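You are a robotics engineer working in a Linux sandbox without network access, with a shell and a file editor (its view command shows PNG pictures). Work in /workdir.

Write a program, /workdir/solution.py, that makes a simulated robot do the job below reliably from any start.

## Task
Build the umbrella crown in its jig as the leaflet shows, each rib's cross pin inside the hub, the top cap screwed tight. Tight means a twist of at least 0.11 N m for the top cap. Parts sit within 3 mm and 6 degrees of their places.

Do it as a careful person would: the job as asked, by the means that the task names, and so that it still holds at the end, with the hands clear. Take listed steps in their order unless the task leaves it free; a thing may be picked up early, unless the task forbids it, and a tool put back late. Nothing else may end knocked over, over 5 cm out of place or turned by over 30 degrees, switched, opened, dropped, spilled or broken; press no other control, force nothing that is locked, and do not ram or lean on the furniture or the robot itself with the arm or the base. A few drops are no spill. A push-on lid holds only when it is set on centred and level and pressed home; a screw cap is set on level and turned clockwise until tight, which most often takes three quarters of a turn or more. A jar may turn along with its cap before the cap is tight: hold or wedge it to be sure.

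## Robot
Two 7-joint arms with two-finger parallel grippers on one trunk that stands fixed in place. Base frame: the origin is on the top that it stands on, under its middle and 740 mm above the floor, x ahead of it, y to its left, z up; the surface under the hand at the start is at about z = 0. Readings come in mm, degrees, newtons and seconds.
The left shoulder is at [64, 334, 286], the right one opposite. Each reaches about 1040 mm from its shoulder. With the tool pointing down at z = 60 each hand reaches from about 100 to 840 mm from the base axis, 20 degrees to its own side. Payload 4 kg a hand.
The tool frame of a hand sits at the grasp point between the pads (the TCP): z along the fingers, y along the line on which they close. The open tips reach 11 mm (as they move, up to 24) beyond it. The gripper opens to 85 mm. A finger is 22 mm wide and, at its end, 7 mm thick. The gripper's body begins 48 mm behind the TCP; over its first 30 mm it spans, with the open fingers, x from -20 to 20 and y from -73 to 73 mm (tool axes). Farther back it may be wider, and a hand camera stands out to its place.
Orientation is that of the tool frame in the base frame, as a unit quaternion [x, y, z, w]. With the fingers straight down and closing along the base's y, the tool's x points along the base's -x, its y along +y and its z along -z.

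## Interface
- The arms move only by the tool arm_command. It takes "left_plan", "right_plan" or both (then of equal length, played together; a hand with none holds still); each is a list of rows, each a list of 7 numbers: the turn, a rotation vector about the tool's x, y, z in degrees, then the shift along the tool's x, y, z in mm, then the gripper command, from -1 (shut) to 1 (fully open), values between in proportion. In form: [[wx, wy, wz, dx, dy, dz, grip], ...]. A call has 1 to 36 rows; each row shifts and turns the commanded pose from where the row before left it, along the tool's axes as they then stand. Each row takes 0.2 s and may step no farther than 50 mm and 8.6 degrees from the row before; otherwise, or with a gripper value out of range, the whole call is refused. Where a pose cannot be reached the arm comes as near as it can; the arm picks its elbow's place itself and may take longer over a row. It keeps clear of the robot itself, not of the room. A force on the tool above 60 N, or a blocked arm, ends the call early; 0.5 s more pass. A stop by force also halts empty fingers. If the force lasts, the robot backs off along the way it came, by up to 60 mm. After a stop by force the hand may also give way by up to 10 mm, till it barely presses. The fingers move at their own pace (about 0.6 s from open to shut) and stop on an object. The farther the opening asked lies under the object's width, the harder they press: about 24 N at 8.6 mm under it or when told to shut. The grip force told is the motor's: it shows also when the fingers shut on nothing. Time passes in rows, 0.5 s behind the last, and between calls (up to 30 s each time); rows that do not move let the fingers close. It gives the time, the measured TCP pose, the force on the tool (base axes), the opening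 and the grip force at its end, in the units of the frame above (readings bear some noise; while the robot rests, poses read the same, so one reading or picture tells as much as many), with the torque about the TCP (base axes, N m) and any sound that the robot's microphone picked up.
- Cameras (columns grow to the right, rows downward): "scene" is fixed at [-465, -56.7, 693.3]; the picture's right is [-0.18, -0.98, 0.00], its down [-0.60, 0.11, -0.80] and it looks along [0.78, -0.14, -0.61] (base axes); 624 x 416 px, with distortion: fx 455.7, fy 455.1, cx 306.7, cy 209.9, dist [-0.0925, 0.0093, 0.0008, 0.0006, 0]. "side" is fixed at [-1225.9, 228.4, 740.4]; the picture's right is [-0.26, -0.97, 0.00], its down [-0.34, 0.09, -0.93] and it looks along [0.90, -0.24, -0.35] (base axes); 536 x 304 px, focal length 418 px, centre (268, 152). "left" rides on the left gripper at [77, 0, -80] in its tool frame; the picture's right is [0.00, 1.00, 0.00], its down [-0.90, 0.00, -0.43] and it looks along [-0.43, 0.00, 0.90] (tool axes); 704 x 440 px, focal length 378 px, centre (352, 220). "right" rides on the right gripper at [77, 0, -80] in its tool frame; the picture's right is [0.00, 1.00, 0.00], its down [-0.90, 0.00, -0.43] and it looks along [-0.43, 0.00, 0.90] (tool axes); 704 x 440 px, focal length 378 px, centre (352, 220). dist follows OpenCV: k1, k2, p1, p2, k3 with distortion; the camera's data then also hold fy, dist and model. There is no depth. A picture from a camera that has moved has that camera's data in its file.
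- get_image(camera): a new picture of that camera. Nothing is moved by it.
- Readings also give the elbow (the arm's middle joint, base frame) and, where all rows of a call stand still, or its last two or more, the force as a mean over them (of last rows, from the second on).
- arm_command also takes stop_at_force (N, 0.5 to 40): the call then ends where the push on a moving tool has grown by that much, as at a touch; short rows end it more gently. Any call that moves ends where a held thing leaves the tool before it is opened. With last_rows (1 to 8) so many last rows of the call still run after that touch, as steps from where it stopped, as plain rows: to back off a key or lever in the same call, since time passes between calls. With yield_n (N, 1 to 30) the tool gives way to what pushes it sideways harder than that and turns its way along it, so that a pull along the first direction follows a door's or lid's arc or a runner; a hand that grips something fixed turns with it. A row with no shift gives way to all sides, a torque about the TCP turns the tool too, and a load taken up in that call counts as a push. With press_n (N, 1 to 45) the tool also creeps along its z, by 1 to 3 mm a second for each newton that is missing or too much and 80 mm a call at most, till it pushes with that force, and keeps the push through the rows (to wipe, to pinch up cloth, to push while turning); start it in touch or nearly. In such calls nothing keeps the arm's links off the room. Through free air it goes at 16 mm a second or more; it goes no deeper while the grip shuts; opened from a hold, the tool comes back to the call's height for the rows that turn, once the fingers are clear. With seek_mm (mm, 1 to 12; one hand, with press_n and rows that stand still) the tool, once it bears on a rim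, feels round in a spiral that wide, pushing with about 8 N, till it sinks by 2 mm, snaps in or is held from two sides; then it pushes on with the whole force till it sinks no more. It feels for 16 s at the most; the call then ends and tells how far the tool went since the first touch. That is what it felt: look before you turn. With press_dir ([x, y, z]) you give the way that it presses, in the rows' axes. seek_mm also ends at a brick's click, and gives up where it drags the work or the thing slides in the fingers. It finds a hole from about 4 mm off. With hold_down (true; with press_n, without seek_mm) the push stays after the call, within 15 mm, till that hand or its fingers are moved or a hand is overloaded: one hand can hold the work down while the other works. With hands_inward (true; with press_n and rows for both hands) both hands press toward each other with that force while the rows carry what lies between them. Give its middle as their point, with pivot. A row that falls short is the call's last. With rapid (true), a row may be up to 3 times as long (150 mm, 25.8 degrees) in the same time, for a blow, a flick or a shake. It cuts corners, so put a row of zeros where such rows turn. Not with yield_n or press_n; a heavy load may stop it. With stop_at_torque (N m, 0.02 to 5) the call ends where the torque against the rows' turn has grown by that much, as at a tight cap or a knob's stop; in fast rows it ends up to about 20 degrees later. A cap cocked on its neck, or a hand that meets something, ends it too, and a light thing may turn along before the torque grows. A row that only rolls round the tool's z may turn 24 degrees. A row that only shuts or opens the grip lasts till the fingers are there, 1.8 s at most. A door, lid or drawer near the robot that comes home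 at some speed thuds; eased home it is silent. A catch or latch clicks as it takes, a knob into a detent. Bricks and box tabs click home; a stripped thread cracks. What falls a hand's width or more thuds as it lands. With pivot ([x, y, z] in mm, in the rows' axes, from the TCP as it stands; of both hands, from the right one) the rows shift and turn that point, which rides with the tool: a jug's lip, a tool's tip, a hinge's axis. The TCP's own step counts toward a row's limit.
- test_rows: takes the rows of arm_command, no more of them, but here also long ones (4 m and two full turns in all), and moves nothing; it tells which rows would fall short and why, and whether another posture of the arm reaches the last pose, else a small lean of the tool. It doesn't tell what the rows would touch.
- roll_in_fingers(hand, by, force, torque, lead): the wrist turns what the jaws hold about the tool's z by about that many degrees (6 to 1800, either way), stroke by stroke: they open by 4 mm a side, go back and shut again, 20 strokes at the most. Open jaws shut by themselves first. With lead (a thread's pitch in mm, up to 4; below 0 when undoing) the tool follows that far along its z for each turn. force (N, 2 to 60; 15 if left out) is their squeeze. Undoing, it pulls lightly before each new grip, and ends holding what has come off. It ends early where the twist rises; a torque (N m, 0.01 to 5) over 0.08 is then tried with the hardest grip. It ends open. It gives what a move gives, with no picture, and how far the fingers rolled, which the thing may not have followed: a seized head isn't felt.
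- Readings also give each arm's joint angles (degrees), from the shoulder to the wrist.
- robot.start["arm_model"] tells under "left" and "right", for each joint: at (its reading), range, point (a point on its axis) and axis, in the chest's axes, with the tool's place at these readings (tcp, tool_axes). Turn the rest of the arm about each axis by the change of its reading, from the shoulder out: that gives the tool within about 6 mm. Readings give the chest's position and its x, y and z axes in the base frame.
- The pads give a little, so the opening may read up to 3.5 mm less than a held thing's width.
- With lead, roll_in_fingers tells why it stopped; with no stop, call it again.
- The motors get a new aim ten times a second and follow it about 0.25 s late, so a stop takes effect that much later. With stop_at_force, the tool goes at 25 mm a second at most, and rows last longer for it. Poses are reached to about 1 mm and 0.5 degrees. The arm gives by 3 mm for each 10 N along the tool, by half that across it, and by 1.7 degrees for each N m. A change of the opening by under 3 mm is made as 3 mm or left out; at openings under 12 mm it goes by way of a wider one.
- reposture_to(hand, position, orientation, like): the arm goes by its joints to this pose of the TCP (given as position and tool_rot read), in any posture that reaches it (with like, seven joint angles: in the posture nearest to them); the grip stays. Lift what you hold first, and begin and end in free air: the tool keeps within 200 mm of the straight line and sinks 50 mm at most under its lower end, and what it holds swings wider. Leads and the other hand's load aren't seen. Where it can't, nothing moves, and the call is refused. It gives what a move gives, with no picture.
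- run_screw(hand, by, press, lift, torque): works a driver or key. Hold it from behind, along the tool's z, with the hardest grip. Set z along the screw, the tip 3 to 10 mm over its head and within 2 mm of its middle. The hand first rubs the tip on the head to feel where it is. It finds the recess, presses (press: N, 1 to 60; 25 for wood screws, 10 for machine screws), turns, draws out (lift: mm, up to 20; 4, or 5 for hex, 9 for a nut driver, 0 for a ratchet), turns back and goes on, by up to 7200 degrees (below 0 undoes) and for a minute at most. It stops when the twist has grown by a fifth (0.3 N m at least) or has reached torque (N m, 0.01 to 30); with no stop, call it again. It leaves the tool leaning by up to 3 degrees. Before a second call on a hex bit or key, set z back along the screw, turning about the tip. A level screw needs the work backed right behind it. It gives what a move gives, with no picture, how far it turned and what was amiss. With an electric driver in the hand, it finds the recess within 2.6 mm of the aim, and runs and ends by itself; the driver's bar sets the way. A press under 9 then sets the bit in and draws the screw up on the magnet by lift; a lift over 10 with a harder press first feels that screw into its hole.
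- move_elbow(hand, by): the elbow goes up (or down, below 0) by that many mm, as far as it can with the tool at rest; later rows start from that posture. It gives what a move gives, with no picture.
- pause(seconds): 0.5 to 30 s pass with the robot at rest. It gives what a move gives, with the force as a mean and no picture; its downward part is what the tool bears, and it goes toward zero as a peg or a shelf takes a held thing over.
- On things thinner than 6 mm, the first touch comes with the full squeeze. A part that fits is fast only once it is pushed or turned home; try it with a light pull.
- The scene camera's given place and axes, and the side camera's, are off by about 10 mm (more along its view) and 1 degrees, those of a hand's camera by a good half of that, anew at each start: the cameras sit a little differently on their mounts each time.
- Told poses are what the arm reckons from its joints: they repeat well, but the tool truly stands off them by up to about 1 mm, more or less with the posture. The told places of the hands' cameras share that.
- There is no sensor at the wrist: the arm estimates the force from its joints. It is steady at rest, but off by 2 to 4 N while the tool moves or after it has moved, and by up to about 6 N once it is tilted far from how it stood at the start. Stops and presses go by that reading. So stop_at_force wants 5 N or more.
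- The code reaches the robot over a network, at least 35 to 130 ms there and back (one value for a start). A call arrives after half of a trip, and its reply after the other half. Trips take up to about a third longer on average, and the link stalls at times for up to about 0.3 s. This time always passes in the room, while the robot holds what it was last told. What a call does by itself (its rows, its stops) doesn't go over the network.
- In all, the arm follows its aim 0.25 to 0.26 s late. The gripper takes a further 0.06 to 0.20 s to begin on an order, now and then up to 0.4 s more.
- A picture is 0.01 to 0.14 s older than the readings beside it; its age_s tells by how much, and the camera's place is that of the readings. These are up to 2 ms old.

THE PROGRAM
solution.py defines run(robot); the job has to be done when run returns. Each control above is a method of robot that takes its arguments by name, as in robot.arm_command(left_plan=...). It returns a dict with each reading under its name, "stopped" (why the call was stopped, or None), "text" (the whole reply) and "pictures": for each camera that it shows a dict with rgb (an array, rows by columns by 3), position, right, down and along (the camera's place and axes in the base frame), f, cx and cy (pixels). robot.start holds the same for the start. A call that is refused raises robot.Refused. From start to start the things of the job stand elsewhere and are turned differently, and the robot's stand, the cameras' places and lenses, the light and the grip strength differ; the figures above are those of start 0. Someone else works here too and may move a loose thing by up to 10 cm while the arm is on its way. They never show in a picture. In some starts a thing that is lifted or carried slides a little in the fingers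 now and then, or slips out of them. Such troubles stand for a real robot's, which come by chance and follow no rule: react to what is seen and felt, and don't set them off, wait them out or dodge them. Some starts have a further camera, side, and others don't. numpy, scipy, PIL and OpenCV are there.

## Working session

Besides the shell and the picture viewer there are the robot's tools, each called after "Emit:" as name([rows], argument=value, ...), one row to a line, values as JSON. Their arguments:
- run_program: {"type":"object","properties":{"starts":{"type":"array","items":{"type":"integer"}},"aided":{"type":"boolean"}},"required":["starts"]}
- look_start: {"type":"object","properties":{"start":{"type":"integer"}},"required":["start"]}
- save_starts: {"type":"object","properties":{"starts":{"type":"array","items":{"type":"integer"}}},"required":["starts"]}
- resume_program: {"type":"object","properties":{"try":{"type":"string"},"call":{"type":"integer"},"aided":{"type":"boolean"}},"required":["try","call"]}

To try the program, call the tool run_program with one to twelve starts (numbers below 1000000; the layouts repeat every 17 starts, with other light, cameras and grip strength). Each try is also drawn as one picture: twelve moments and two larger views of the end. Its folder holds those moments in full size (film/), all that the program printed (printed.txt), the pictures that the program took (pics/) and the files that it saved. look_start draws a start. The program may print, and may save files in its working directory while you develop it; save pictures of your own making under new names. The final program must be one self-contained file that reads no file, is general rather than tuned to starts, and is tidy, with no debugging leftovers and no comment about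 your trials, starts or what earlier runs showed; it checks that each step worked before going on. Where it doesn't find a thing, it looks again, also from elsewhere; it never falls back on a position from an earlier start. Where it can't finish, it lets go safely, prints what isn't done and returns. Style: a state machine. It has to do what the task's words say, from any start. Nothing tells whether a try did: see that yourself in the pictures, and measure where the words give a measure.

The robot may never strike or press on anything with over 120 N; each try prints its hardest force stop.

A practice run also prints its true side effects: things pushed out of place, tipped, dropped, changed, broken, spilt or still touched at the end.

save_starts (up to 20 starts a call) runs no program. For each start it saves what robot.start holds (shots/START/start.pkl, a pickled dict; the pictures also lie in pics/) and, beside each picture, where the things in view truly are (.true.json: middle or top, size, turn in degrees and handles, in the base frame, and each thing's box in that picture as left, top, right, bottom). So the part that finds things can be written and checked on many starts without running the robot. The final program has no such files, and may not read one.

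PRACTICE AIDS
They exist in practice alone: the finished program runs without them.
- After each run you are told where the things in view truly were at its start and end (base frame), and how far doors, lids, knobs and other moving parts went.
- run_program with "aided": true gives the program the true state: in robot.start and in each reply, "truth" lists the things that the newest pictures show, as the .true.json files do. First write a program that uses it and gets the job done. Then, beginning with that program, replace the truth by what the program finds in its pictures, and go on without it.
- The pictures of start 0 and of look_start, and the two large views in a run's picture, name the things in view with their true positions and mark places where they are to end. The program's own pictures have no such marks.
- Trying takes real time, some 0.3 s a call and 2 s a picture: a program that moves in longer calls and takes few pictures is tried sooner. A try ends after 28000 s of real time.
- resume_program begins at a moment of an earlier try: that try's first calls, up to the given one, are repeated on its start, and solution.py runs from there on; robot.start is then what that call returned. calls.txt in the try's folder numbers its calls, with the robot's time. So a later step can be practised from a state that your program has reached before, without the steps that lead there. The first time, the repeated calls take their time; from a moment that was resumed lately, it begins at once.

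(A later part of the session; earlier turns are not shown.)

```bash
cd /workdir && cat src/a_head.py src/b_view.py src/c_shapes.py
```

```text
"""Builds the umbrella crown in its jig with either hand, guided by the hand cameras.

Order of the leaflet: shaft, runner, spring, hub, six ribs, lock plate, washer, top cap.
Lengths are in mm, angles in degrees, poses in the base frame unless said otherwise.
"""
from collections import namedtuple
from contextlib import suppress
from copy import copy
from functools import cached_property, lru_cache
from itertools import product

import cv2
import numpy as np
from scipy.ndimage import gaussian_filter1d, map_coordinates, maximum_filter, median_filter, uniform_filter
from scipy.spatial import ConvexHull
from scipy.spatial.transform import Rotation

# ---------------------------------------------------------------- geometry

UP = np.array([0.0, 0.0, 1.0])
FLAT = np.array([1.0, 1.0, 0.0])


def vec(*values):
    return np.array(values, float)


def norm(v):
    return np.linalg.norm(v, axis=-1)


def unit(v):
    return v / (norm(v)[..., None] + 1e-12)


def turn(vector):
    """Matrix of a rotation vector."""
    return cv2.Rodrigues(np.radians(np.asarray(vector, float)))[0]


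def turn_z(angle):
    return turn([0, 0, angle])


def turn_of(matrix):
    """Rotation vector of a matrix."""
    return np.degrees(Rotation.from_matrix(matrix).as_rotvec())


def bearing(v):
    return float(np.degrees(np.arctan2(v[1], v[0])))


def angle_between(a, b):
    return float(np.degrees(np.arccos(np.clip(unit(a) @ unit(b), -1, 1))))


def angle_about(axis, a, b):
    """The turn about a unit axis that brings a nearest to b."""
    return float(np.degrees(np.arctan2(axis @ np.cross(a, b), a @ b - (a @ axis) * (b @ axis))))


def wrap(angle, period=360):
    return (angle + period / 2) % period - period / 2


def heading(angle):
    return vec(np.cos(np.radians(angle)), np.sin(np.radians(angle)), 0)


class Pose:
    """A rigid placement: position p and axes R."""

    def __init__(self, p=(0, 0, 0), R=None):
        self.p = np.array(p, float)
        self.R = np.eye(3) if R is None else np.array(R, float)

    def __matmul__(self, other):
        return Pose(self.apply(other.p), self.R @ other.R)

    def apply(self, points):
        return np.asarray(points, float) @ self.R.T + self.p

    def local(self, points):
        return (np.asarray(points, float) - self.p) @ self.R

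    def inverse(self):
        return Pose(-self.R.T @ self.p, self.R.T)

    def shifted(self, shift):
        return Pose(self.p + shift, self.R)

    def at_height(self, z):
        return Pose([self.p[0], self.p[1], z], self.R)

    @property
    def yaw(self):
        return bearing(self.R[:, 0])

    @property
    def tilt(self):
        """How far the z axis is from plumb, whether it points up or down."""
        return 90 - abs(90 - angle_between(self.R[:, 2], UP))

    def spun(self, point, vector):
        """Turned about a point by a rotation vector."""
        return Pose(point, turn(vector)) @ self.shifted(-np.asarray(point))


def upright(p, yaw=0.0):
    return Pose(p, turn_z(yaw))


def tool_down(yaw, lean=0.0):
    """Axes of a tool that points down, its camera looking toward yaw, leaning that way."""
    return turn_z(yaw) @ turn([0, -lean, 0]) @ np.diag([-1.0, 1.0, -1.0])


# ---------------------------------------------------------------- pictures and edge fitting

CAMERA = Pose([77, 0, -79.6], [[0, -0.9026, -0.4305], [1, 0, 0], [0, -0.4305, 0.9026]])


def tip_reach(gap):
    """How far the finger tips stand beyond the TCP at an opening."""
    return float(np.interp(gap, [0, 9, 26, 40, 55, 70, 85], [24.3, 24.4, 24.0, 22.7, 20.2, 16.4, 11]))


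def behind_box(points, eye, low, high):
    """Which points an axis-aligned box hides from the eye."""
    way = eye - points
    way = np.where(np.abs(way) < 1e-9, 1e-9, way)
    a, b = (np.asarray(low) - points) / way, (np.asarray(high) - points) / way
    enter, leave = np.minimum(a, b).max(-1), np.maximum(a, b).min(-1)
    return (leave > np.maximum(enter, 0)) & (enter < 1)


def behind_drum(points, eye, radius, bottom, top):
    """Which points a cylinder on the z axis hides from the eye."""
    way = eye - points
    rise = np.where(np.abs(way[:, 2]) < 1e-9, 1e-9, way[:, 2])
    a, b = (bottom - points[:, 2]) / rise, (top - points[:, 2]) / rise
    first, last = np.maximum(np.minimum(a, b), 0), np.minimum(np.maximum(a, b), 1)
    nearest = -(points[:, :2] * way[:, :2]).sum(1) / (norm(way[:, :2]) ** 2 + 1e-9)
    t = np.clip(nearest, first, np.maximum(first, last))
    return (last > first) & (norm(points[:, :2] + t[:, None] * way[:, :2]) < radius)


class View:
    """One picture of a hand camera, with the places of the camera and of the fingers."""

    def __init__(self, picture, hand, tcp, gap, mount):
        self.hand, self.gap = hand, gap
        self.rgb = picture["rgb"].astype(np.float32)
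        self.focal, self.centre = picture["f"], vec(picture["cx"], picture["cy"])
        u, _, vt = np.linalg.svd(np.stack([picture[k] for k in ("right", "down", "along")], 1))
        self.tool = Pose(tcp, u @ vt @ CAMERA.R.T)
        self.set_mount(mount)

    def set_mount(self, mount):
        """Corrects the told camera pose by how the camera truly sits on its mount."""
        self.camera = self.tool @ CAMERA @ Pose(mount[:3], turn(mount[3:]))

    def project(self, points):
        q = self.camera.local(points)
        return self.centre + self.focal * q[..., :2] / np.maximum(q[..., 2:], 1.0)

    def on_level(self, pixels, z):
        """The points at height z that these pixels show."""
        d = (np.asarray(pixels, float) - self.centre) / self.focal
        rays = np.concatenate([d, np.ones_like(d[..., :1])], -1) @ self.camera.R.T
        return self.camera.p + rays * (z - self.camera.p[2]) / np.minimum(rays[..., 2:], -1e-3)

    def sees(self, points, border=5):
        """Which points lie in the picture and not behind a finger."""
        size = vec(*self.rgb.shape[1::-1])
        pixels = self.project(points)
        seen = ((pixels > border) & (pixels < size - 1 - border)).all(-1)
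        seen &= self.camera.local(points)[..., 2] > 30
        local, eye = self.tool.local(points), self.tool.local(self.camera.p)
        tip, inner = tip_reach(self.gap), self.gap / 2
        for side in (vec(1, 1, 1), vec(1, -1, 1)):
            for low, high in (([-12, inner + 0.3, tip - 40], [12, inner + 9, tip + 1]),
                              ([-9, inner + 8, tip - 40], [9, inner + 16, tip - 3]),
                              ([-21, inner - 2, -70], [21, inner + 50, tip - 36])):
                seen &= ~behind_box(local * side, eye * side, low, high)
        return seen

    def sample(self, pixels, image=None):
        image = self.rgb if image is None else image
        flat = np.asarray(pixels, np.float32).reshape(-1, 2)
        grid = np.pad(flat, ((0, -len(flat) % 1024), (0, 0))).reshape(-1, 1024, 2)
        out = cv2.remap(image, grid, None, cv2.INTER_LINEAR, borderMode=cv2.BORDER_REPLICATE)
        return out.reshape(grid.shape[0] * 1024, -1)[:len(flat)].reshape(*np.shape(pixels)[:-1], -1)

    def normals(self, points, tangents):
        """Pixels of edge points, and the edges' normals there (to the inside of an outline)."""
        pixels = self.project(points)
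        along = unit(self.project(points + 0.1 * tangents) - pixels)
        return pixels, np.stack([along[:, 1], -along[:, 0]], 1)

    @cached_property
    def slopes(self):
        """Colour change per pixel along columns and along rows."""
        soft = cv2.GaussianBlur(self.rgb, (0, 0), 1.0)
        return [cv2.Sobel(soft, cv2.CV_32F, i, 1 - i, scale=1 / 8) for i in (1, 0)]

    @cached_property
    def clear(self):
        """1 at the pixels that no finger covers."""
        height, width = self.rgb.shape[:2]
        pixels = np.stack(np.meshgrid(np.arange(2, width, 4), np.arange(2, height, 4)), -1)
        rays = np.dstack([(pixels - self.centre) / self.focal, np.ones(pixels.shape[:2])])
        seen = self.sees(self.camera.apply(300 * rays), 0).astype(np.float32)
        return cv2.resize(cv2.erode(seen, np.ones((3, 3))), (width, height))

    @cached_property
    def tints(self):
        """Each pixel's log brightness, redness and blueness against the bench round it."""
        red, green, blue = cv2.split(np.log(cv2.GaussianBlur(self.rgb, (0, 0), 0.7) + 4))
        tints = np.dstack([green, red - green, blue - green])
        wood = (green > 3.6) & (np.abs(red - green - 0.28) < 0.2) & (np.abs(blue - green + 0.3) < 0.2)
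        usual = np.median(tints[wood], 0) if wood.sum() > 2000 else vec(4.5, 0.26, -0.29)
        sums = cv2.resize(np.dstack([tints - usual, green * 0 + 1]) * wood[..., None], None,
                          fx=1 / 8, fy=1 / 8, interpolation=cv2.INTER_AREA)
        sums = cv2.resize(cv2.GaussianBlur(sums, (0, 0), 5), green.shape[::-1])
        return (tints - usual - sums[..., :3] / (sums[..., 3:] + 0.05)).astype(np.float32)

    def painted(self, mask):
        """The same view, showing a mask in place of the picture."""
        view = copy(self)
        view.rgb = cv2.merge([np.float32(60 * cv2.GaussianBlur(mask, (0, 0), 1.2))] * 3)
        view.__dict__.pop("slopes", None)
        return view

    def covered(self, bodies):
        """1 at the pixels that convex bodies cover, each given by points that span it."""
        mask = np.zeros(self.rgb.shape[:2], np.uint8)
        for points in bodies:
            points = points[self.camera.local(points)[:, 2] > 20]
            if len(points):
                cv2.fillConvexPoly(mask, cv2.convexHull(np.int32(8 * self.project(points))), 1, shift=3)
        return mask

    def find_edges(self, points, tangents, inks, reach):
        """The strongest edge across each model edge point, within reach pixels."""
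        pixels, across = self.normals(points, tangents)
        along = np.stack([-across[:, 1], across[:, 0]], 1)
        steps = np.arange(-reach - 3, reach + 3.01, 0.5)
        grid = (pixels[:, None, None] + steps[:, None, None] * across[:, None, None]
                + np.arange(-2.0, 3.0)[:, None] * along[:, None, None])
        slope = 2 * gaussian_filter1d(self.sample(grid).mean(2), 1.5, axis=1, order=1)
        power = contrast(slope, inks[:, None])
        peak = np.zeros(power.shape, bool)
        peak[:, 6:-6] = (power[:, 6:-6] >= power[:, 5:-7]) & (power[:, 6:-6] >= power[:, 7:-5])
        merit = np.where(peak, np.maximum(power, 0) * np.exp(-0.5 * (steps / reach) ** 2), -1)
        k, i = merit[:, 6:-6].argmax(1) + 6, np.arange(len(points))
        a, b, c = power[i, k - 1], power[i, k], power[i, k + 1]
        offset = steps[k] + np.clip(0.25 * (a - c) / np.minimum(a - 2 * b + c, -1e-6), -0.5, 0.5)
        weight = np.where(peak[i, k], np.clip((b - 2) / 5, 0, 1), 0)
        return pixels + offset[:, None] * across, across, weight


def contrast(slope, inks):
    """Edge strength: along the expected colour step where one is given, else of any kind."""
    return np.where(inks.any(-1), (slope * inks).sum(-1), norm(slope))


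Fit = namedtuple("Fit", "pose support count")


def visible_edges(view, shape, pose, screen=None):
    """The edge points of a shape that a view can show: places, tangents and colour steps."""
    points, tangents, inks = shape.outline(pose.local(view.camera.p))
    world = pose.apply(points)
    seen = view.sees(world)
    if screen is not None:
        seen &= ~screen(world, view.camera.p)
    return points[seen], tangents[seen], inks[seen]


def scan(view, shape, pose, shifts, screen=None):
    """How well the shape's edges match the picture at each shift of its pose (0 to 1)."""
    points, tangents, inks = visible_edges(view, shape, pose, screen)
    if len(points) < 8:
        return np.zeros(len(shifts))
    keep = np.linspace(0, len(points) - 1, min(len(points), 120)).astype(int)
    points, inks = pose.apply(points[keep]), inks[keep]
    across = view.normals(points, tangents[keep] @ pose.R.T)[1]
    pixels = view.project(points + shifts[:, None])
    du, dv = (view.sample(pixels, slope) for slope in view.slopes)
    nu, nv = across[:, :1], across[:, 1:]
    normal, lateral = contrast(du * nu + dv * nv, inks), norm(dv * nu - du * nv)
    return (np.maximum(normal - lateral, 0) / (np.abs(normal) + lateral + 5)).mean(1)


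def match_edges(view, shape, pose, reach, screen=None):
    """A view, the shape's edge points in it, and for each the edge found, its normal and weight."""
    points, tangents, inks = visible_edges(view, shape, pose, screen)
    if not len(points):
        return view, points, np.zeros((0, 2)), np.zeros((0, 2)), np.zeros(0)
    return (view, points, *view.find_edges(pose.apply(points), tangents @ pose.R.T, inks, reach))


def solve(residuals, start, spread, weight, scale):
    """Robust least squares; spread tells how far each unknown may be from zero."""
    x, free = start.copy(), np.flatnonzero(spread)
    for _ in range(3):
        r = residuals(x)
        slope = np.stack([(residuals(x + 0.01 * np.eye(len(x))[i]) - r) / 0.01 for i in free], 1)
        w = weight / (1 + (r / scale) ** 2) / (2 * scale) ** 2
        prior = 1 / spread[free] ** 2
        x[free] -= np.linalg.solve(slope.T @ (slope * w[:, None]) + np.diag(prior),
                                   slope.T @ (w * r) + prior * x[free])
    return x


def fit(views, shape, start, spread, axes=None, screen=None, reaches=(4, 2.5, 1.5, 1.5)):
    """Refines a pose on the edges; spread is its freedom (3 shifts, 3 turns) along the axes."""
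    axes = np.eye(3) if axes is None else axes

    def placed(x):
        return Pose(start.p + axes @ x[:3], turn(axes @ x[3:]) @ start.R)

    def residuals(x):
        pose = placed(x)
        return np.concatenate([((view.project(pose.apply(points)) - found) * across).sum(1)
                               for view, points, found, across, _ in matches])

    x = np.zeros(6)
    for reach in reaches:
        matches = [match_edges(view, shape, placed(x), reach, screen) for view in views]
        if sum(len(m[1]) for m in matches) < 8:
            return Fit(start, 0.0, 0)
        weight = np.concatenate([m[4] for m in matches])
        x = solve(residuals, x, np.array(spread, float), weight, max(0.35, reach / 4))
    return Fit(placed(x), float((weight * (np.abs(residuals(x)) < 0.8)).mean()), len(weight))


def grid(*spans, axes=None):
    """Shifts on a lattice; each span is (half width, step) along one axis."""
    lines = [np.arange(-round(h / s), round(h / s) + 1) * s if h else [0.0] for h, s in spans]
    shifts = np.stack(np.meshgrid(*lines, indexing="ij"), -1).reshape(-1, 3)
    return shifts if axes is None else shifts @ axes.T


def best_matches(views, shape, poses, shifts, screen=None):
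    """Each of the poses at the best of the shifts, the best of them first."""
    scores = np.zeros((len(poses), len(shifts)))
    for view in views:
        across = np.linalg.svd((poses[0].p - view.camera.p)[None])[2][1:]
        pixel = norm(poses[0].p - view.camera.p) / view.focal
        _, distinct, index = np.unique(np.round(shifts @ across.T / pixel) @ [1, 1e4],
                                       return_index=True, return_inverse=True)
        scores += np.array([scan(view, shape, pose, shifts[distinct], screen) for pose in poses])[:, index]
    return [poses[i].shifted(shifts[scores[i].argmax()]) for i in np.argsort(-scores.max(1))]


def best_match(view, shape, poses, shifts, screen=None):
    return best_matches([view], shape, poses, shifts, screen)[0]


# ---------------------------------------------------------------- shapes of the things
# A shape gives its edges as seen from an eye in its own frame: points, tangents that run
# counter-clockwise round it, and the colour step expected on the way in (zeros for any).

ANY = np.zeros(3)
LIGHTER, DARKER, BLUER = unit(vec(1, 1, 1)), unit(vec(-1, -1, -1)), unit(vec(-3, 0, 2))


def ring(radius, z, ink=ANY, pitch=1.2):
    angles = np.linspace(0, 2 * np.pi, int(max(16, 2 * np.pi * radius / pitch)), endpoint=False)
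    c, s, o = np.cos(angles), np.sin(angles), np.zeros(len(angles))
    return np.stack([radius * c, radius * s, o + z], 1), np.stack([-s, c, o], 1), o[:, None] + ink


def line(a, b, ink=ANY, pitch=1.2):
    a, b = np.asarray(a, float), np.asarray(b, float)
    n = int(max(1, norm(b - a) / pitch))
    t = (np.arange(n)[:, None] + 0.5) / n
    return a + t * (b - a), 0 * t + unit(b - a), 0 * t + ink


def join(edges):
    return tuple(np.concatenate(part) for part in zip(*edges))


def polygon(corners, z, ink=ANY, pitch=1.2, trim=0.6):
    points = np.array([[x, y, z] for x, y in corners], float)
    return join([line(a + trim * unit(b - a), b - trim * unit(b - a), ink, pitch)
                 for a, b in zip(points, np.roll(points, -1, 0))])


def moved(edges, pose):
    return pose.apply(edges[0]), edges[1] @ pose.R.T, edges[2]


def only(edges, keep):
    return tuple(part[keep] for part in edges)


def underneath(edges):
    """The same marks for a face that looks down."""
    return edges[0], -edges[1], edges[2]


def flanks(corners, bottom, top, eye, ink=ANY, pitch=1.2):
    """The two upright edges that bound a convex prism for the eye."""
    rays = np.asarray(corners, float) - eye[:2]
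    middle = rays.mean(0)
    angles = np.arctan2(middle[0] * rays[:, 1] - middle[1] * rays[:, 0], rays @ middle)
    right, left = corners[angles.argmin()], corners[angles.argmax()]
    return join([line([*right, bottom], [*right, top], ink, pitch),
                 line([*left, top], [*left, bottom], ink, pitch)])


def rectangle(x0, x1, half_width):
    return np.array([[x0, -half_width], [x1, -half_width], [x1, half_width], [x0, half_width]], float)


def bar(x0, x1, half_width, bottom, top, **options):
    return Block((rectangle(x0, x1, half_width), bottom), (rectangle(x0, x1, half_width), top), **options)


def bore(radius, bottom, top):
    """The two mouths of a hole along z."""
    return [ring(radius, top, DARKER, 0.5), underneath(ring(radius, bottom, DARKER, 0.5))]


class Drum:
    """An upright cylinder."""

    def __init__(self, radius, bottom, top, ink=ANY):
        self.radius, self.bottom, self.top, self.ink = radius, bottom, top, ink
        self.rims = join([ring(radius, top, ink), ring(radius, bottom, ink)])
        self.points, self.corners = self.rims[0], ring(radius, 0, pitch=0.3)[0][:, :2]

    def hides(self, points, eye, grown):
        return behind_drum(points, eye, self.radius + grown, self.bottom - grown, self.top + grown)

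    def distance(self, points):
        aside = norm(points[:, :2]) - self.radius
        above = np.maximum(points[:, 2] - self.top, self.bottom - points[:, 2])
        return np.where((aside > 0) & (above > 0), np.hypot(aside, above), np.maximum(aside, above))

    def edges(self, eye):
        if norm(eye[:2]) < 2 * self.radius or self.top - self.bottom < 3:
            return self.rims
        return join([self.rims, flanks(self.corners, self.bottom, self.top, eye, self.ink)])


class Dome(Drum):
    """Half an ellipsoid on a level."""

    def __init__(self, radius, bottom, top):
        super().__init__(radius, bottom, top)
        self.points = np.vstack([ring(radius, bottom)[0], [top * UP]])

    def edges(self, eye):
        scale, centre = vec(self.radius, self.radius, self.top - self.bottom), self.bottom * UP
        sight = (eye - centre) / scale
        axes = np.linalg.svd(sight[None])[2][::-1].T
        points, tangents, inks = moved(ring(1, 0, pitch=1.2 / self.radius), Pose(sight / (sight @ sight), axes))
        return join([ring(self.radius, self.bottom),
                     only((centre + points * scale, unit(tangents * scale), inks), points[:, 2] > 0.5)])

    def hides(self, points, eye, grown):
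        return behind_drum(points, eye, 0.7 * self.radius, self.bottom, (self.bottom + self.top) / 2)


class Block:
    """A convex solid through outlines (corners, z), from the bottom up."""

    def __init__(self, *layers, yaw=0.0, ink=ANY, pitch=1.2):
        pose = upright([0, 0, 0], yaw)
        levels = [np.c_[corners, np.full(len(corners), z)] for corners, z in layers]
        self.planes = np.unique(ConvexHull(pose.apply(np.vstack(levels))).equations.round(5), axis=0)
        self.points = pose.apply(join([polygon(corners, z, ANY, pitch) for corners, z in layers]
                                      + [line(a, b, ANY, pitch) for low, high in zip(levels, levels[1:])
                                         for a, b in zip(low, high) if norm(b - a) > 2])[0])
        self.faces = np.argsort(-self.points @ self.planes[:, :3].T - self.planes[:, 3])[:, :2].T
        self.ink = ink

    def hides(self, points, eye, grown):
        normals, offsets = self.planes[:, :3], self.planes[:, 3] - grown
        rate = (eye - points) @ normals.T
        t = -(points @ normals.T + offsets) / np.where(np.abs(rate) < 1e-9, 1e-9, rate)
        enter, leave = np.where(rate < 0, t, 0).max(1), np.where(rate >= 0, t, 1).min(1)
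        return leave > np.maximum(enter, 0)

    def distance(self, points):
        beyond = points @ self.planes[:, :3].T + self.planes[:, 3]
        outside = np.maximum(beyond, 0)
        corner = norm(outside) ** 2 / (norm(outside @ self.planes[:, :3]) + 1e-9)
        return np.where(outside.any(1), np.maximum(corner, beyond.max(1)), beyond.max(1))

    def edges(self, eye):
        first, second = (self.planes[:, :3] @ eye + self.planes[:, 3] > 0)[self.faces]
        tangents = unit(np.cross(*self.planes[self.faces, :3])) * np.where(first, 1, -1)[:, None]
        return only((self.points, tangents, np.outer(first != second, self.ink)), first | second)


class Placed:
    """A shape at a pose, as a solid of a larger shape."""

    def __init__(self, shape, pose):
        self.shape, self.pose, self.points = shape, pose, pose.apply(shape.points)

    def hides(self, points, eye, grown):
        return self.shape.hides(self.pose.local(points), self.pose.local(eye), grown)

    def distance(self, points):
        return self.shape.distance(self.pose.local(points))

    def edges(self, eye):
        return moved(self.shape.outline(self.pose.local(eye)), self.pose)


class Shape:
    """Solids and further marks on them."""

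    def __init__(self, *solids, marks=()):
        self.solids, self.marks = solids, list(marks)

    def hides(self, points, eye, grown=0.0):
        return np.any([solid.hides(points, eye, grown) for solid in self.solids], 0)

    def distance(self, points):
        return np.min([solid.distance(points) for solid in self.solids], 0)

    def outline(self, eye):
        edges = join([solid.edges(eye) for solid in self.solids] + self.marks)
        return only(edges, ~self.hides(edges[0], eye, -0.02))

    def bodies(self, pose):
        return [pose.apply(solid.points) for solid in self.solids]

    @cached_property
    def points(self):
        """Points that span the shape."""
        return np.vstack([solid.points for solid in self.solids])


def hub_block(inner, half_slot, outer=17.65):
    """Outline of one of the blocks between the hub's slots."""
    corner = outer * heading(30 - np.degrees(np.arcsin(half_slot / outer)))[:2]
    y = (inner / 2 - half_slot) / np.cos(np.pi / 6)
    return np.array([[inner, -y], corner * [1, -1], [outer, 0], corner, [inner, y]])


HEXAGON = np.array([5.2 * heading(60 * k)[:2] for k in range(6)])
SLOT = rectangle(-42.9, 37.6, 0.72)
STAND = Shape(bar(-24, 24, 24, 0, 6, ink=BLUER, pitch=2), Drum(11, 6, 26))
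SHAFT = Shape(Block((HEXAGON, 0), (HEXAGON, 85), pitch=1.0), Drum(2.9, 85, 118))
RUNNER = Shape(Drum(12.6, 24, 32), Drum(8.55, 0, 24), Drum(9.5, 0, 1),
               marks=[ring(5.45, 32, pitch=0.5), ring(5.45, 0, pitch=0.5)])
SPRING = Shape(Drum(7, 0.3, 19.7), marks=bore(5.1, 0.3, 19.7))
HUB = Shape(Drum(9, 0, 13), Drum(17.9, 13, 15), Drum(6.4, 15, 19.7),
            *[Block((hub_block(11.2, 2.1), 15), (hub_block(11.2, 2.1), 19.4),
                    (hub_block(12.2, 3.1), 21), yaw=30 + 60 * k) for k in range(6)],
            marks=[ring(5.55, 21), ring(3.17, 21, DARKER, 0.5), underneath(polygon(1.06 * HEXAGON, 0, DARKER))])
PLATE = Shape(Drum(17, 0, 3.05), Drum(8.6, 3.05, 9), marks=bore(3.15, 0, 9))
WASHER = Shape(Drum(10.8, 0, 5.9), marks=bore(3.05, 0, 5.9))
CAP = Shape(Drum(13.55, 0, 13.9), Dome(12.9, 14.8, 18), marks=[underneath(ring(3.3, 0, DARKER, 0.5))])
RIB = Shape(bar(-54.5, 42.2, 1.9, 0.1, 5.9, ink=LIGHTER, pitch=2.5), bar(42.2, 55.8, 2.9, 0.7, 5.3, ink=DARKER),
            Placed(Shape(Drum(1.3, -3.4, 3.4)), Pose([-55.5, 0, 3], turn([90, 0, 0]))),
            marks=[polygon(SLOT, 5.9, DARKER, 2.5, 0.3), underneath(polygon(SLOT, 0.1, DARKER, 2.5, 0.3))])
RIB_BULK = Shape(bar(-57, 57, 3, 0, 6, pitch=3))
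DISC = Drum(112, 0, 10.4)
LEAFLET = Shape(Block((rectangle(0, 200, 215), 0), (rectangle(130, 145, 215), 270), pitch=50))
LEAFLET_FOOT = Shape(bar(-15, 200, 232, 0, 40, pitch=50))
ARM_BASE = Shape(Drum(50, 0, 340))
ARM_ROOM = Shape(Drum(62, 0, 200), Drum(72, 200, 360), Drum(52, 360, 700))
MAST = Shape(Drum(52, 0, 120), Block((rectangle(-40, 40, 30), 100), (rectangle(-440, -360, 30), 700), pitch=50))


class Jig(Shape):
    """The blue disc with its socket and six forked posts; x points to a post."""

    RADIUS, FLOOR, SOCKET = 112.0, 12.0, 34.0
    POST = rectangle(88.4, 100, 8)

    def __init__(self):
        super().__init__(Drum(15, 0, self.SOCKET),
                         *[Block((self.POST, 0), (self.POST, 113), yaw=60 * k) for k in range(6)])

    def outline(self, eye):
        sectors = [upright([0, 0, 0], 60 * k) for k in range(6)]
        edges = join([ring(self.RADIUS, self.FLOOR, BLUER, 6), ring(15, self.SOCKET, LIGHTER, 2.5)]
                     + [moved(flanks(self.POST, 16, 90, s.local(eye), ANY, 5), s) for s in sectors])
        return only(edges, ~self.hides(edges[0], eye, -0.05))


JIG = Jig()


def match_jig(view, near):
    """Fits the jig to one view, starting from a rough place."""
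    pose = near
    for spread, yaws in (((24, 2), np.arange(0, 60, 3)), ((3, 0.7), np.arange(-3, 3.1, 1))):
        poses = [upright(pose.p + z * UP, pose.yaw + yaw) for yaw in yaws for z in (-5, 0, 5)]
        pose = best_match(view, JIG, poses, grid(spread, spread, (0, 1)))
    return fit([view], JIG, pose, [10, 10, 10, 2, 2, 5], reaches=(8, 5, 3, 2))


def calibrate(views, near):
    """Finds how the camera sits on its mount, and the jig's pose, from views of the jig."""
    poses = [match_jig(view, near).pose for view in views]
    start = upright(np.mean([pose.p for pose in poses], 0) * [1, 1, 0], poses[0].yaw)
    poses = [pose @ upright([0, 0, 0], 60 * round((start.yaw - pose.yaw) / 60)) for pose in poses]

    def placed(x):
        for view in views:
            view.set_mount(x[:6])
        return upright(start.p + [x[6], x[7], 0], start.yaw + x[8])

    def residuals(x):
        pose = placed(x)
        return np.concatenate([((view.project(pose.apply(points)) - found) * across).sum(1)
                               for view, points, found, across, _ in matches])

    x, spread = np.zeros(9), vec(8, 8, 8, 1, 1, 1, 20, 20, 5)
    for reach, scale in ((2, 6), (3, 1), (2, 0.4), (1.5, 0.35)):
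        matches = [match_edges(view, JIG, pose, reach) for view, pose in zip(views, poses)]
        weight = np.concatenate([m[4] for m in matches])
        x = solve(residuals, x, spread, weight, scale)
        poses = [placed(x)] * len(views)
    return x[:6], Fit(poses[0], float((weight * (np.abs(residuals(x)) < 0.8)).mean()), len(weight))
```

```bash
cd /workdir && cat src/d_find.py
```

```text
# ---------------------------------------------------------------- finding things on the bench


def tinted(tints, colour):
    """How well tints lie in a colour's ranges of brightness, redness and blueness (0 to 1)."""
    low, high = np.array(colour, np.float32).T
    outside = np.maximum(low - tints, tints - high) / np.float32([0.3, 0.08, 0.1])
    return np.clip(0.5 - outside.max(-1), 0, 1)


WOOD = (-0.8, 0.6), (-0.1, 0.15), (-0.2, 0.12)
BLUE = (-1.0, 0.3), (-1.2, -0.34), (0.3, 1.2)
BLACK = (-4, -0.42), (-0.5, -0.06), (0.06, 0.6)
STEEL = (-0.6, 1.5), (-0.36, -0.1), (0.11, 0.45)
CREAM = (-0.3, 1.2), (-0.35, -0.09), (-0.2, 0.11)
BRASS = (-0.7, 1.5), (-0.3, 0.4), (-2.5, -0.28)
RED = (-1.2, 0.4), (0.27, 1.5), (-0.1, 0.6)
GREY = (-4, 1.5), (-0.43, -0.08), (0.08, 0.55)


class Chart:
    """A square lattice on a level."""

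    def __init__(self, middle, half, cell, z):
        line = np.arange(-half, half + 0.1, cell)
        self.cell = cell
        self.points = np.stack(np.meshgrid(middle[0] + line, middle[1] + line, [z], indexing="ij"),
                               -1)[:, :, 0].astype(np.float32)

    def read(self, view):
        """The tints that a view shows on the lattice, and where it shows them."""
        pixels = view.project(self.points).astype(np.float32)
        ahead = view.camera.local(self.points)[..., 2] > 0.4 * norm(self.points - view.camera.p)
        tints, clear = (cv2.remap(image, pixels, None, cv2.INTER_LINEAR)
                        for image in (view.tints, view.clear))
        return tints, clear * ahead.astype(np.float32)

    def mean(self, image, region, reach, yaw=0.0):
        """The image's mean over a region, a test of x and y, set on each cell and turned by yaw."""
        line = np.arange(-(reach // self.cell), reach // self.cell + 1) * self.cell
        x, y, _ = np.moveaxis(np.dstack(np.meshgrid(line, line, [0], indexing="ij")) @ turn_z(yaw), -1, 0)
        weights = region(x, y).astype(np.float32)
        return cv2.filter2D(image, -1, weights / weights.sum(), borderType=cv2.BORDER_CONSTANT)

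    def overview(self, views, colour):
        """The share of the views that show each cell in a colour, and the best that any shows."""
        shown = [(tinted(tints, colour) * seen, seen) for tints, seen in map(self.read, views)]
        hits, seen = np.moveaxis(np.array(shown), 1, 0)
        return hits.sum(0) / (seen.sum(0) + 0.1), hits.max(0), seen.max(0)


def find_jig(views):
    """The rough place of the blue disc, or None."""
    chart = Chart([300, 0], 800, 5, Jig.FLOOR)
    blue = chart.overview(views, BLUE)[0]
    score = (chart.mean(blue, lambda x, y: np.hypot(x, y) < Jig.RADIUS, 115)
             - chart.mean(blue, lambda x, y: np.abs(np.hypot(x, y) - 128) < 12, 140))
    return upright(chart.points.reshape(-1, 3)[score.argmax()] * [1, 1, 0]) if score.max() > 0.3 else None


def find_leaflet(views, jig):
    """The pose of the middle of the leaflet's lower edge, x pointing behind it, or None."""
    chart = Chart(jig.p, 600, 5, 0)
    _, wood, seen = chart.overview(views, WOOD)
    bench = np.maximum(wood, np.float32(norm(chart.points - jig.p) < Jig.RADIUS + 10))
    bench = cv2.morphologyEx(bench, cv2.MORPH_OPEN, np.ones((3, 3)))
    offsets, best = chart.points - jig.p, (0.0, None)
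    for yaw in range(0, 360, 3):
        sheet = chart.mean(seen * (1 - bench), lambda x, y: (abs(x - 20) < 20) & (abs(y) < 210), 220, yaw)
        front = chart.mean(bench, lambda x, y: (abs(x + 12) < 12) & (abs(y) < 210), 220, yaw)
        sides = chart.mean(bench, lambda x, y: (abs(x - 20) < 20) & (abs(abs(y) - 235) < 25), 270, yaw)
        score = sheet * front * sides * (offsets @ heading(yaw) > 100) * (norm(offsets) < 400)
        if score.max() > best[0]:
            best = score.max(), upright(chart.points.reshape(-1, 3)[score.argmax()], yaw)
    return best[1] if best[0] > 0.2 else None


class Walls:
    """The sides of the bare bench top, but for those that are open toward a free point of the room."""

    def __init__(self, views, jig, shoulders, free):
        chart = Chart(jig.p, 900, 10, 0)
        share, best, _ = chart.overview(views, WOOD)
        wood = cv2.morphologyEx(np.uint8(best > 0.8), cv2.MORPH_OPEN, np.ones((5, 5)))
        _, labels, sizes, _ = cv2.connectedComponentsWithStats(wood)
        large = 1 + np.flatnonzero(sizes[1:, cv2.CC_STAT_AREA] > 0.15 * wood.sum())
        inside = [chart.points[np.isin(labels, large)]] + [p + ring(100, 0, pitch=40)[0] for p in shoulders]
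        sides = ConvexHull(np.vstack(inside)[:, :2]).equations
        self.sides = sides[sides[:, :2] @ free[:2] + sides[:, 2] < 0]
        self.bare = chart.points[cv2.erode(np.uint8(share > 0.6), np.ones((7, 7))) > 0]

    def distance(self, points):
        return -(points[:, :2] @ self.sides[:, :2].T + self.sides[:, 2]).max(1)


class Kind:
    """What a sort of part looks like: its shape, colour and size, and how it repeats when turned.

    A rod has a half length. level is the height at which the part is laid out, and a two-sided
    part is the same when it is turned over.
    """

    def __init__(self, name, shape, colour, radius, height, period=None, length=0.0, level=0.0,
                 two_sided=False):
        self.name, self.shape, self.colour = name, shape, colour
        self.radius, self.height, self.length = radius, height, length
        self.period, self.level = period, level
        self.bulk = RIB_BULK if shape is RIB else shape
        self.middle = height / 2 * UP
        self.sides = [Pose(), Pose(height * UP, turn([180, 0, 0]))][:1 + two_sided]

    def axis(self, pose):
        """The direction of the long axis of a rib, or of the axis of another part."""
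        return pose.R[:, 0 if self.shape is RIB else 2]

    def span(self, pose):
        """The heights of the lowest and the highest point."""
        heights = pose.apply(self.shape.points)[:, 2]
        return heights.min(), heights.max()

    @cached_property
    def facets(self):
        return ConvexHull(self.shape.points - self.middle).equations

    def at_rest(self, pose, floor):
        """The pose into which the part would topple from this one on a floor."""
        normals = self.facets[:, :3] @ pose.R.T
        down = normals[np.argmin(-self.facets[:, 3] / np.maximum(-normals[:, 2], 0.01) ** 0.3
                                 + 99 * (normals[:, 2] > -0.75))]
        pose = pose.spun(pose.apply(self.middle), unit(np.cross(down, -UP)) * angle_between(down, -UP))
        return pose.shifted((floor - self.span(pose)[0]) * UP)

    def blobs(self, view, chart, tints, seen):
        """Strength and rough pose of each patch of this colour and size on a view's chart."""
        match = tinted(tints, self.colour) * seen
        ground = np.maximum(tinted(tints, WOOD), tinted(tints, BLUE) * (self.colour != BLUE))
        clutter = np.maximum(match, 0.7 * (1 - ground) * seen)
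        rim = self.radius + (5 if self.length else 8 + self.height / 3)
        core, reach = max(2, 0.85 * self.radius), self.length + rim + 4
        yaws = np.arange(0, 180, 5.0) if self.length else [0.0]

        def away(x, y):
            return np.hypot(np.maximum(abs(x) - self.length, 0), y)

        scores = np.array([chart.mean(match, lambda x, y: away(x, y) <= core, reach, yaw)
                           - chart.mean(clutter, lambda x, y: abs(away(x, y) - rim) < 3, reach, yaw)
                           for yaw in yaws])
        score = scores.max(0)
        peaks = np.argwhere((score > 0.2) & (score == maximum_filter(score, 11)))
        z = self.level + (self.height if self.height < 7 else self.height / 2)
        return [(score[i, k], upright(view.on_level(view.project(chart.points[i, k]), z),
                                      yaws[scores[:, i, k].argmax()]).at_height(self.level))
                for i, k in peaks]

    def settle(self, view, rough, screen=None):
        """Fits the shape near a rough pose."""
        step = max(0.5, norm(rough.p - view.camera.p) / 300)
        if self.length:
            yaws, spans = [-2, 0, 2, 178, 180, 182], ((20, step), (3, step))
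        else:
            yaws, spans = np.arange(0, self.period or 1, 5), ((6, step), (6, step))
        pose = best_match(view, self.shape, [rough @ upright([0, 0, 0], yaw) for yaw in yaws],
                          grid(*spans, (0, 1), axes=rough.R), screen)
        return fit([view], self.shape, pose, [3, 3, 0, 0, 0, 4 if self.period else 0],
                   screen=screen, reaches=(3, 2, 1.5))

    def recognise(self, view, rough, screen=None):
        """Like settle, but without support where a part of the same colour fits better."""
        found = self.settle(view, rough, screen)
        rivals = [k for k in KINDS.values() if k.colour == self.colour == BLACK and k is not self]
        if any(k.settle(view, rough, screen).support > found.support for k in rivals):
            return found._replace(support=0.0)
        return found


KINDS = {kind.name: kind for kind in (
    Kind("stand", STAND, BLUE, 26, 6, period=90),
    Kind("shaft", SHAFT, STEEL, 4.8, 118, period=60, length=50),
    Kind("runner", RUNNER, BLACK, 12.75, 32),
    Kind("spring", SPRING, STEEL, 7.4, 20, two_sided=True),
    Kind("hub", HUB, CREAM, 17.9, 21, period=60),
    Kind("rib", RIB, STEEL, 1.8, 6, period=360, length=50, level=12, two_sided=True),
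    Kind("plate", PLATE, BRASS, 17, 9),
    Kind("washer", WASHER, RED, 11, 6, two_sided=True),
    Kind("cap", CAP, BLACK, 14, 18))}

# A stray is a part that was not found by the way in which such parts are laid out.
Sighting = namedtuple("Sighting", "pose score stray", defaults=[False])


class Bench:
    """What is known of the bench: the things that stay, and where the loose ones were seen."""

    def __init__(self, jig, leaflet, walls, shoulders):
        self.jig, self.leaflet, self.walls = jig, leaflet, walls
        self.fixtures = [(jig, JIG), (Pose(), MAST)] + [(Pose(p * FLAT), ARM_BASE) for p in shoulders]
        self.fixtures += [(leaflet, LEAFLET)] if leaflet else []
        self.seen = {name: [] for name in KINDS}
        self.loose = {name: 6 if name == "rib" else 1 for name in KINDS}
        self.built, self.rest, self.shaft_waits = [], [], True

    def likely(self, name):
        """The best sightings of a kind, as many as there are loose parts of it."""
        return [s for s in self.seen[name] if s.score > 0.04][:self.loose[name]]

    def floor(self, point):
        return Jig.FLOOR if norm((point - self.jig.p)[:2]) < Jig.RADIUS else 0.0

    def screen(self, points, eye, grown=0.5):
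        """Which points the fixtures hide from the eye."""
        return np.any([solid.hides(pose.local(points), pose.local(eye), grown)
                       for pose, solid in self.fixtures], 0)

    def sight(self, views, names, middle=None, half=560):
        """Where the views show each of the named kinds, the likeliest place first."""
        middle = self.jig.p if middle is None else middle
        found = {name: [] for name in names}
        for view in views:
            centre = middle if half < 300 else view.on_level(view.centre + [0, 40], 0)
            chart = Chart(centre, min(half, 0.9 * view.camera.p[2]), 2.0, 10)
            tints, seen = chart.read(view)
            for name in names:
                kind = KINDS[name]
                blobs = [(strength, pose) for strength, pose in kind.blobs(view, chart, tints, seen)
                         if norm(pose.p - middle) < half
                         and not self.screen(pose.p[None] + 0.5 * kind.height * UP, view.camera.p, 4)[0]]
                for strength, pose in sorted(blobs, key=lambda b: -b[0])[:8 if kind.colour == STEEL else 3]:
                    match = kind.recognise(view, pose, self.screen)
                    if match.support > 0.45 and match.count > 25:
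                        nearness = 300 / max(200, norm(match.pose.p - view.camera.p))
                        found[name].append(Sighting(match.pose, nearness * strength * match.support ** 3))
        return {name: merged(sightings) for name, sightings in found.items()}

    def update(self, views, middle=None, half=560):
        """Takes in new views; what they should have shown again and do not becomes doubtful."""
        def in_view(point):
            return ((middle is None or norm(point - middle) < half)
                    and any(view.sees(point[None], 40)[0] and not self.screen(point[None], view.camera.p, 8)[0]
                            for view in views))

        strays = [s.pose.apply(KINDS[name].bulk.points) for name in KINDS for s in self.seen[name] if s.stray]
        names = [name for name in KINDS if name != "shaft" and self.loose[name] > sum(s.stray for s in self.seen[name])]
        fresh = self.sight(views, names, middle, half)
        if self.shaft_waits:
            fresh["shaft"] = [s._replace(pose=shaft_in(s.pose, views[-1])) for s in fresh["stand"]]
        for name, sightings in fresh.items():
            sightings[:] = [s for s in sightings if all(norm((points - s.pose.p)[:, :2]).min() > 12 for points in strays)]
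            old = [s._replace(score=s.score * (0.2 if in_view(s.pose.p) and not s.stray else 1))
                   for s in self.seen[name] if s.stray or all(norm(s.pose.p - new.pose.p) > 16 for new in sightings)]
            self.seen[name] = merged(sightings + old)
        return fresh

    def take(self, name, place):
        """Notes that a hand has taken a part."""
        if name == "rib" and place[2] > 8 and not self.floor(place):
            self.rest += [place] + [s.pose.p for s in self.likely(name) if not s.stray]
        self.forget(name, place)
        self.loose[name] -= 1
        self.seen[name], self.shaft_waits = self.likely(name), False

    def bare(self):
        """Places on the open bench, away from all things and from the ribs' rest."""
        rest = np.array(self.rest + [s.pose.p for s in self.likely("rib")] + [self.jig.p]) * FLAT
        return [p for p in self.walls.bare[(self.walls.bare[:, :2] // 10 % 3 == 0).all(1)]
                if norm(rest - p).min() > 95 and self.clearance([Pose(p)], np.array([[0, 0, 45, 45.0]])) >= 0]

    def lookouts(self, firsts, shoulders):
        """Places from which the whole bench in reach is seen, beginning with the likeliest ones."""
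        start = [*firsts, self.jig.p][0]
        others = sorted(self.walls.bare, key=lambda p: norm(p - start))
        near = [p for p in others if norm(p - start) < 260] if norm(self.jig.p - start) > 260 else []
        places = []
        for group, apart in ((firsts, 100), (near, 200), ([self.jig.p], 55), (others, 200)):
            for p in group:
                if all(norm((p - q)[:2]) > apart for q in places) and norm((shoulders - p)[:, :2]).min() < 760:
                    places.append(p * FLAT)
        return places

    def add_stray(self, name, pose):
        self.seen[name].insert(0, Sighting(pose, 10.0, True))

    def forget(self, name, place):
        self.seen[name] = [s for s in self.seen[name] if norm(s.pose.p - place) > 12]

    def things(self):
        """Name, pose and shape of each loose thing."""
        return [(name, s.pose, KINDS[name].bulk) for name in KINDS for s in self.likely(name)]

    def obstacles(self, but=None):
        """The solids that a hand has to keep off, but for the part at the place but."""
        return ([(pose, ARM_ROOM if shape is ARM_BASE else shape) for pose, shape in self.fixtures]
                + self.built + [(self.jig, DISC), (Pose(), self.walls)]
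                + [(pose, shape) for name, pose, shape in self.things()
                   if but is None or name == "stand" or norm(pose.p - but) > 12])

    def known_bodies(self):
        """Convex bodies that span all the things whose place is known."""
        solids = self.fixtures + self.built + [thing[1:] for thing in self.things()]
        solids += [(self.leaflet, LEAFLET_FOOT)] if self.leaflet else []
        rim = self.jig.apply(ring(Jig.RADIUS, 0, pitch=12)[0])
        return ([body for pose, shape in solids for body in shape.bodies(pose)]
                + [np.array([a, b, a + Jig.FLOOR * UP, b + Jig.FLOOR * UP]) for a, b in zip(rim, np.roll(rim, 1, 0))])

    def clearance(self, tools, balls, but=None):
        """The least distance from the obstacles of balls that ride on a tool at these poses."""
        centres = np.concatenate([tool.apply(balls[:, :3]) for tool in tools])
        radii = np.tile(balls[:, 3], len(tools))
        floor = (centres[:, 2] - radii)[radii > 10].min(initial=99)
        return min(floor, *[(solid.distance(pose.local(centres)) - radii).min()
                            for pose, solid in self.obstacles(but)])


def shaft_in(stand, view):
    """The shaft's pose in its stand: its flats lie along one pair of the stand's sides."""
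    return best_match(view, SHAFT, [stand @ upright([0, 0, 6], yaw) for yaw in (0, 30)], np.zeros((1, 3)))


def has_slid(before, after, bodies):
    """Whether a part in the hand, which the bodies span in one view, shows elsewhere in a later one."""
    mask = before.covered(bodies) * before.clear
    edges = [norm(view.slopes[1]) / (norm(view.slopes[1]) + 4) for view in (before, after)]
    first, second = [image - cv2.GaussianBlur(image, (0, 0), 4) for image in edges]
    lag = max(range(-40, 41), key=lambda lag: (mask * first * np.roll(second, -lag, 0)).sum())
    log("INHAND", lag)
    return abs(lag) > 3


def in_hand(view, shape, tool, held):
    """The pose of a part in the hand as a view shows it, if it may have slid or swung between the pads."""
    expected, axes = tool @ held, tool.R
    poses = [expected.spun(tool.apply(12 * UP), angle * axes[:, 1]) for angle in range(-16, 17, 2)]
    start = best_match(view, shape, poses, grid((7, 0.7), (0, 1), (8, 2), axes=axes))
    found = fit([view], shape, start, [2, 1.5, 2, 0, 4, 0], axes)
    log("REFIT", (tool.inverse() @ found.pose).p - held.p, turn_of(axes.T @ found.pose.R @ held.R.T), found.support)
    return tool.inverse() @ found.pose


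def merged(sightings):
    """Joins the sightings of one place; the best of them gives the pose."""
    groups = []
    for sighting in sorted(sightings, key=lambda s: -s.score):
        near = [i for i, group in enumerate(groups) if norm(group.pose.p - sighting.pose.p) < 16]
        if near:
            groups[near[0]] = groups[near[0]]._replace(score=groups[near[0]].score + 0.3 * sighting.score)
        else:
            groups.append(sighting)
    return sorted(groups, key=lambda s: -s.score)


# ---------------------------------------------------------------- finding a part however it lies


def unlike_disc(view, jig):
    """0 at the pixels that look like the jig's disc round them, whose sheen is nearly grey; else 1."""
    disc = view.covered([jig.apply(ring(Jig.RADIUS, Jig.FLOOR, pitch=12)[0])]) > 0
    if not disc.any():
        return 1
    signs = np.dstack([view.tints[..., 0] / 3, view.tints[..., 2] - view.tints[..., 1]])
    ground = np.where(disc[..., None], signs, np.median(signs[disc], 0))[::8, ::8]
    ground = cv2.resize(median_filter(ground, (11, 11, 1)), disc.shape[::-1])
    return np.where(disc, np.clip((norm(signs - ground) - 0.06) / 0.06, 0, 1), 1)


class Space:
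    """How likely each cell of a block of space holds something of a kind's colour, by all views."""

    HALF, CELL, TOP = 160.0, 2.0, 146.0

    def __init__(self, views, kind, bench, middle):
        line = np.arange(-self.HALF, self.HALF + 0.1, self.CELL)
        self.points = np.stack(np.meshgrid(middle[0] + line, middle[1] + line, np.arange(1, self.TOP, self.CELL),
                                           indexing="ij"), -1).astype(np.float32)
        colour = GREY if kind.colour in (STEEL, BLACK) else kind.colour
        mend = cv2.getStructuringElement(cv2.MORPH_ELLIPSE, (1, 1) if kind.length else (13, 13))
        known, self.masks, votes, voters = bench.known_bodies(), [], 0, 0.7
        for view in views:
            free = view.clear * (1 - cv2.dilate(view.covered(known), np.ones((5, 5))))
            hit = cv2.morphologyEx(tinted(view.tints, colour) * unlike_disc(view, bench.jig), cv2.MORPH_CLOSE, mend)
            self.masks.append((view, hit, free))
            image = np.dstack([free * (2.5 * hit - 1.5), free]).astype(np.float32)
            seen = view.sample(view.project(self.points), np.pad(image[1:-1, 1:-1], ((1, 1), (1, 1), (0, 0))))
            votes, voters = votes + seen[..., 0], voters + seen[..., 1]
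        self.filled = np.maximum(votes / voters, 0)

    def at(self, points):
        return map_coordinates(self.filled, np.moveaxis((points - self.points[0, 0, 0]) / self.CELL, -1, 0), order=1)

    def agreement(self, shape, pose):
        """How well the shape's outline and the patches of the colour cover each other (0 to 1)."""
        both, either = 0, 200
        for view, hit, free in self.masks:
            inside = view.covered(shape.bodies(pose))
            both += (inside * hit * free).sum()
            either += (np.maximum(inside, hit * cv2.dilate(inside, np.ones((11, 11)))) * free).sum()
        return both / either

    def lumps(self, radius, jig):
        """Frames in the middles of the fullest lone places about that large: low, or in the jig."""
        size = int(1.4 * radius / self.CELL) | 1
        mean = uniform_filter(self.filled, size, mode="constant")
        score = mean - uniform_filter(mean, (3 * size, 3 * size, 1), mode="constant")
        score *= (self.points[..., 2] < 36) | (norm(self.points[..., :2] - jig.p[:2]) < Jig.RADIUS)
        found, least = [], max(0.1, 0.4 * score.max())
        while len(found) < 4 and score.max() > least:
            found.append(Pose(self.points.reshape(-1, 3)[score.argmax()]))
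            score[(np.abs(self.points - found[-1].p) < [2 * radius, 2 * radius, 40]).all(-1)] = 0
        return found

    def rods(self, radius):
        """Frames in the middles of the likeliest thin rods as long as a rib, x along them."""
        cloud, weights = self.points[self.filled > 0.4], self.filled[self.filled > 0.4]
        found, chance = [], np.random.default_rng(0)
        while len(cloud) > 30 and len(found) < 6:
            a, b = cloud[chance.integers(len(cloud), size=(2, 4000))]
            keep = (norm(b - a) > 25) & (norm(b - a) < 115)
            if not keep.any():
                break
            middles, ways = (a + b)[keep] / 2, unit(b - a)[keep]
            sides = unit(np.cross(UP + [1e-3, 0, 0], ways))
            lines = middles[:, None] + np.arange(-104, 105, 2.0)[:, None] * ways[:, None]
            beside = np.minimum(*[self.at(lines + sign * (radius + 5) * sides[:, None]) for sign in (1, -1)])
            score = uniform_filter(np.maximum(self.at(lines) - beside, 0), (1, 57), mode="constant")
            i, k = np.unravel_index(score.argmax(), score.shape)
            if score[i, k] < 0.15:
                break
            frame = Pose(lines[i, k], np.stack([ways[i], sides[i], np.cross(ways[i], sides[i])], 1))
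            for _ in range(3):
                local = frame.local(cloud)
                near = (np.abs(local) < [60, radius + 2.5, 3 * radius + 5]).all(1)
                if near.sum() > 8:
                    (dy, dz), (y, z) = np.polyfit(local[near, 0], local[near, 1:], 1, w=weights[near])
                    frame = frame @ Pose([0, y, z], turn(np.degrees([0, -dz, dy])))
            found.append(frame)
            cloud, weights = cloud[~near], weights[~near]
        return found


def attitudes(kind):
    """The ways in which a part may be turned in the frame of a lump or a rod."""
    if kind.length:
        rolls = [turn([0, 90, 0]) @ turn_z(30)] if kind.name == "shaft" else [np.eye(3), turn([90, 0, 0])]
        return [turn_z(end + yaw) @ turn([0, pitch, 0]) @ roll
                for end, yaw, pitch, roll in product((0, 180), (-1.2, 0, 1.2), (-3, 0, 3), rolls)]
    tilts = [(0, 360), (20, 45), (42, 30), (64, 20), (85, 15)]
    tilts += [(180 - tilt, step) for tilt, step in tilts[:-1] if len(kind.sides) == 1]
    return [turn_z(yaw) @ turn([0, tilt, 0]) @ turn_z(spin) for tilt, step in tilts for yaw in range(0, 360, step)
            for spin in range(0, kind.period if kind.period and step == 360 else 1, 15)]


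Find = namedtuple("Find", "pose support agreement merit")


def locate(views, kind, bench, middle):
    """The places, unknown so far, at which several views show a part of a kind; the best first."""
    space, shape = Space(views, kind, bench, middle), kind.shape
    if shape is SPRING:
        views, shape = [view.painted(hit) for view, hit, _ in space.masks], Shape(Drum(7.3, 0, 20))

    def trials(poses, axes, spans, spread, bonus):
        matches = best_matches(views, shape, poses, grid(*spans, axes=axes), bench.screen)
        for way_up in (-1, 0, 1):
            for pose in [p for p in matches if round(p.R[2, 2]) == way_up][:2]:
                found = fit(views, shape, pose, spread, axes, bench.screen, (4, 3, 2, 1.5, 1.5))
                agreement = space.agreement(kind.shape, found.pose)
                sunk = max(0, -1.5 - kind.span(found.pose)[0])
                merit = found.support + agreement + 0.2 * np.log(found.count + 1) - 0.1 * sunk + bonus
                yield Find(found.pose, found.support, agreement, merit)

    finds = []
    for seed in space.rods(kind.radius) if kind.length else space.lumps(kind.radius, bench.jig):
        poses = [seed @ Pose(-R @ kind.middle, R) for R in attitudes(kind)]
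        spans = ((24, 1.5), (2, 1), (6, 2)) if kind.length else ((5, 1), (5, 1), (12, 2))
        options = list(trials(poses, seed.R, spans, [3, 3, 3, 0 if kind.length else 8, 8, 8], 0))
        for floor in {bench.floor(seed.p), kind.level}:
            options += trials([kind.at_rest(pose, floor) for pose in poses], turn_z(seed.yaw),
                              (*spans[:2], (0, 1)), [3, 3, 0, 0, 0, 8], 0.12)
        if options:
            best = max(options, key=lambda find: find.merit)
            rested = kind.at_rest(best.pose, bench.floor(best.pose.apply(kind.middle)))
            if not kind.length and norm(rested.apply(shape.points) - best.pose.apply(shape.points)).max() < 4:
                best = best._replace(pose=rested)
            finds.append(best)
    return sorted(finds, key=lambda find: -find.support - find.agreement)
```

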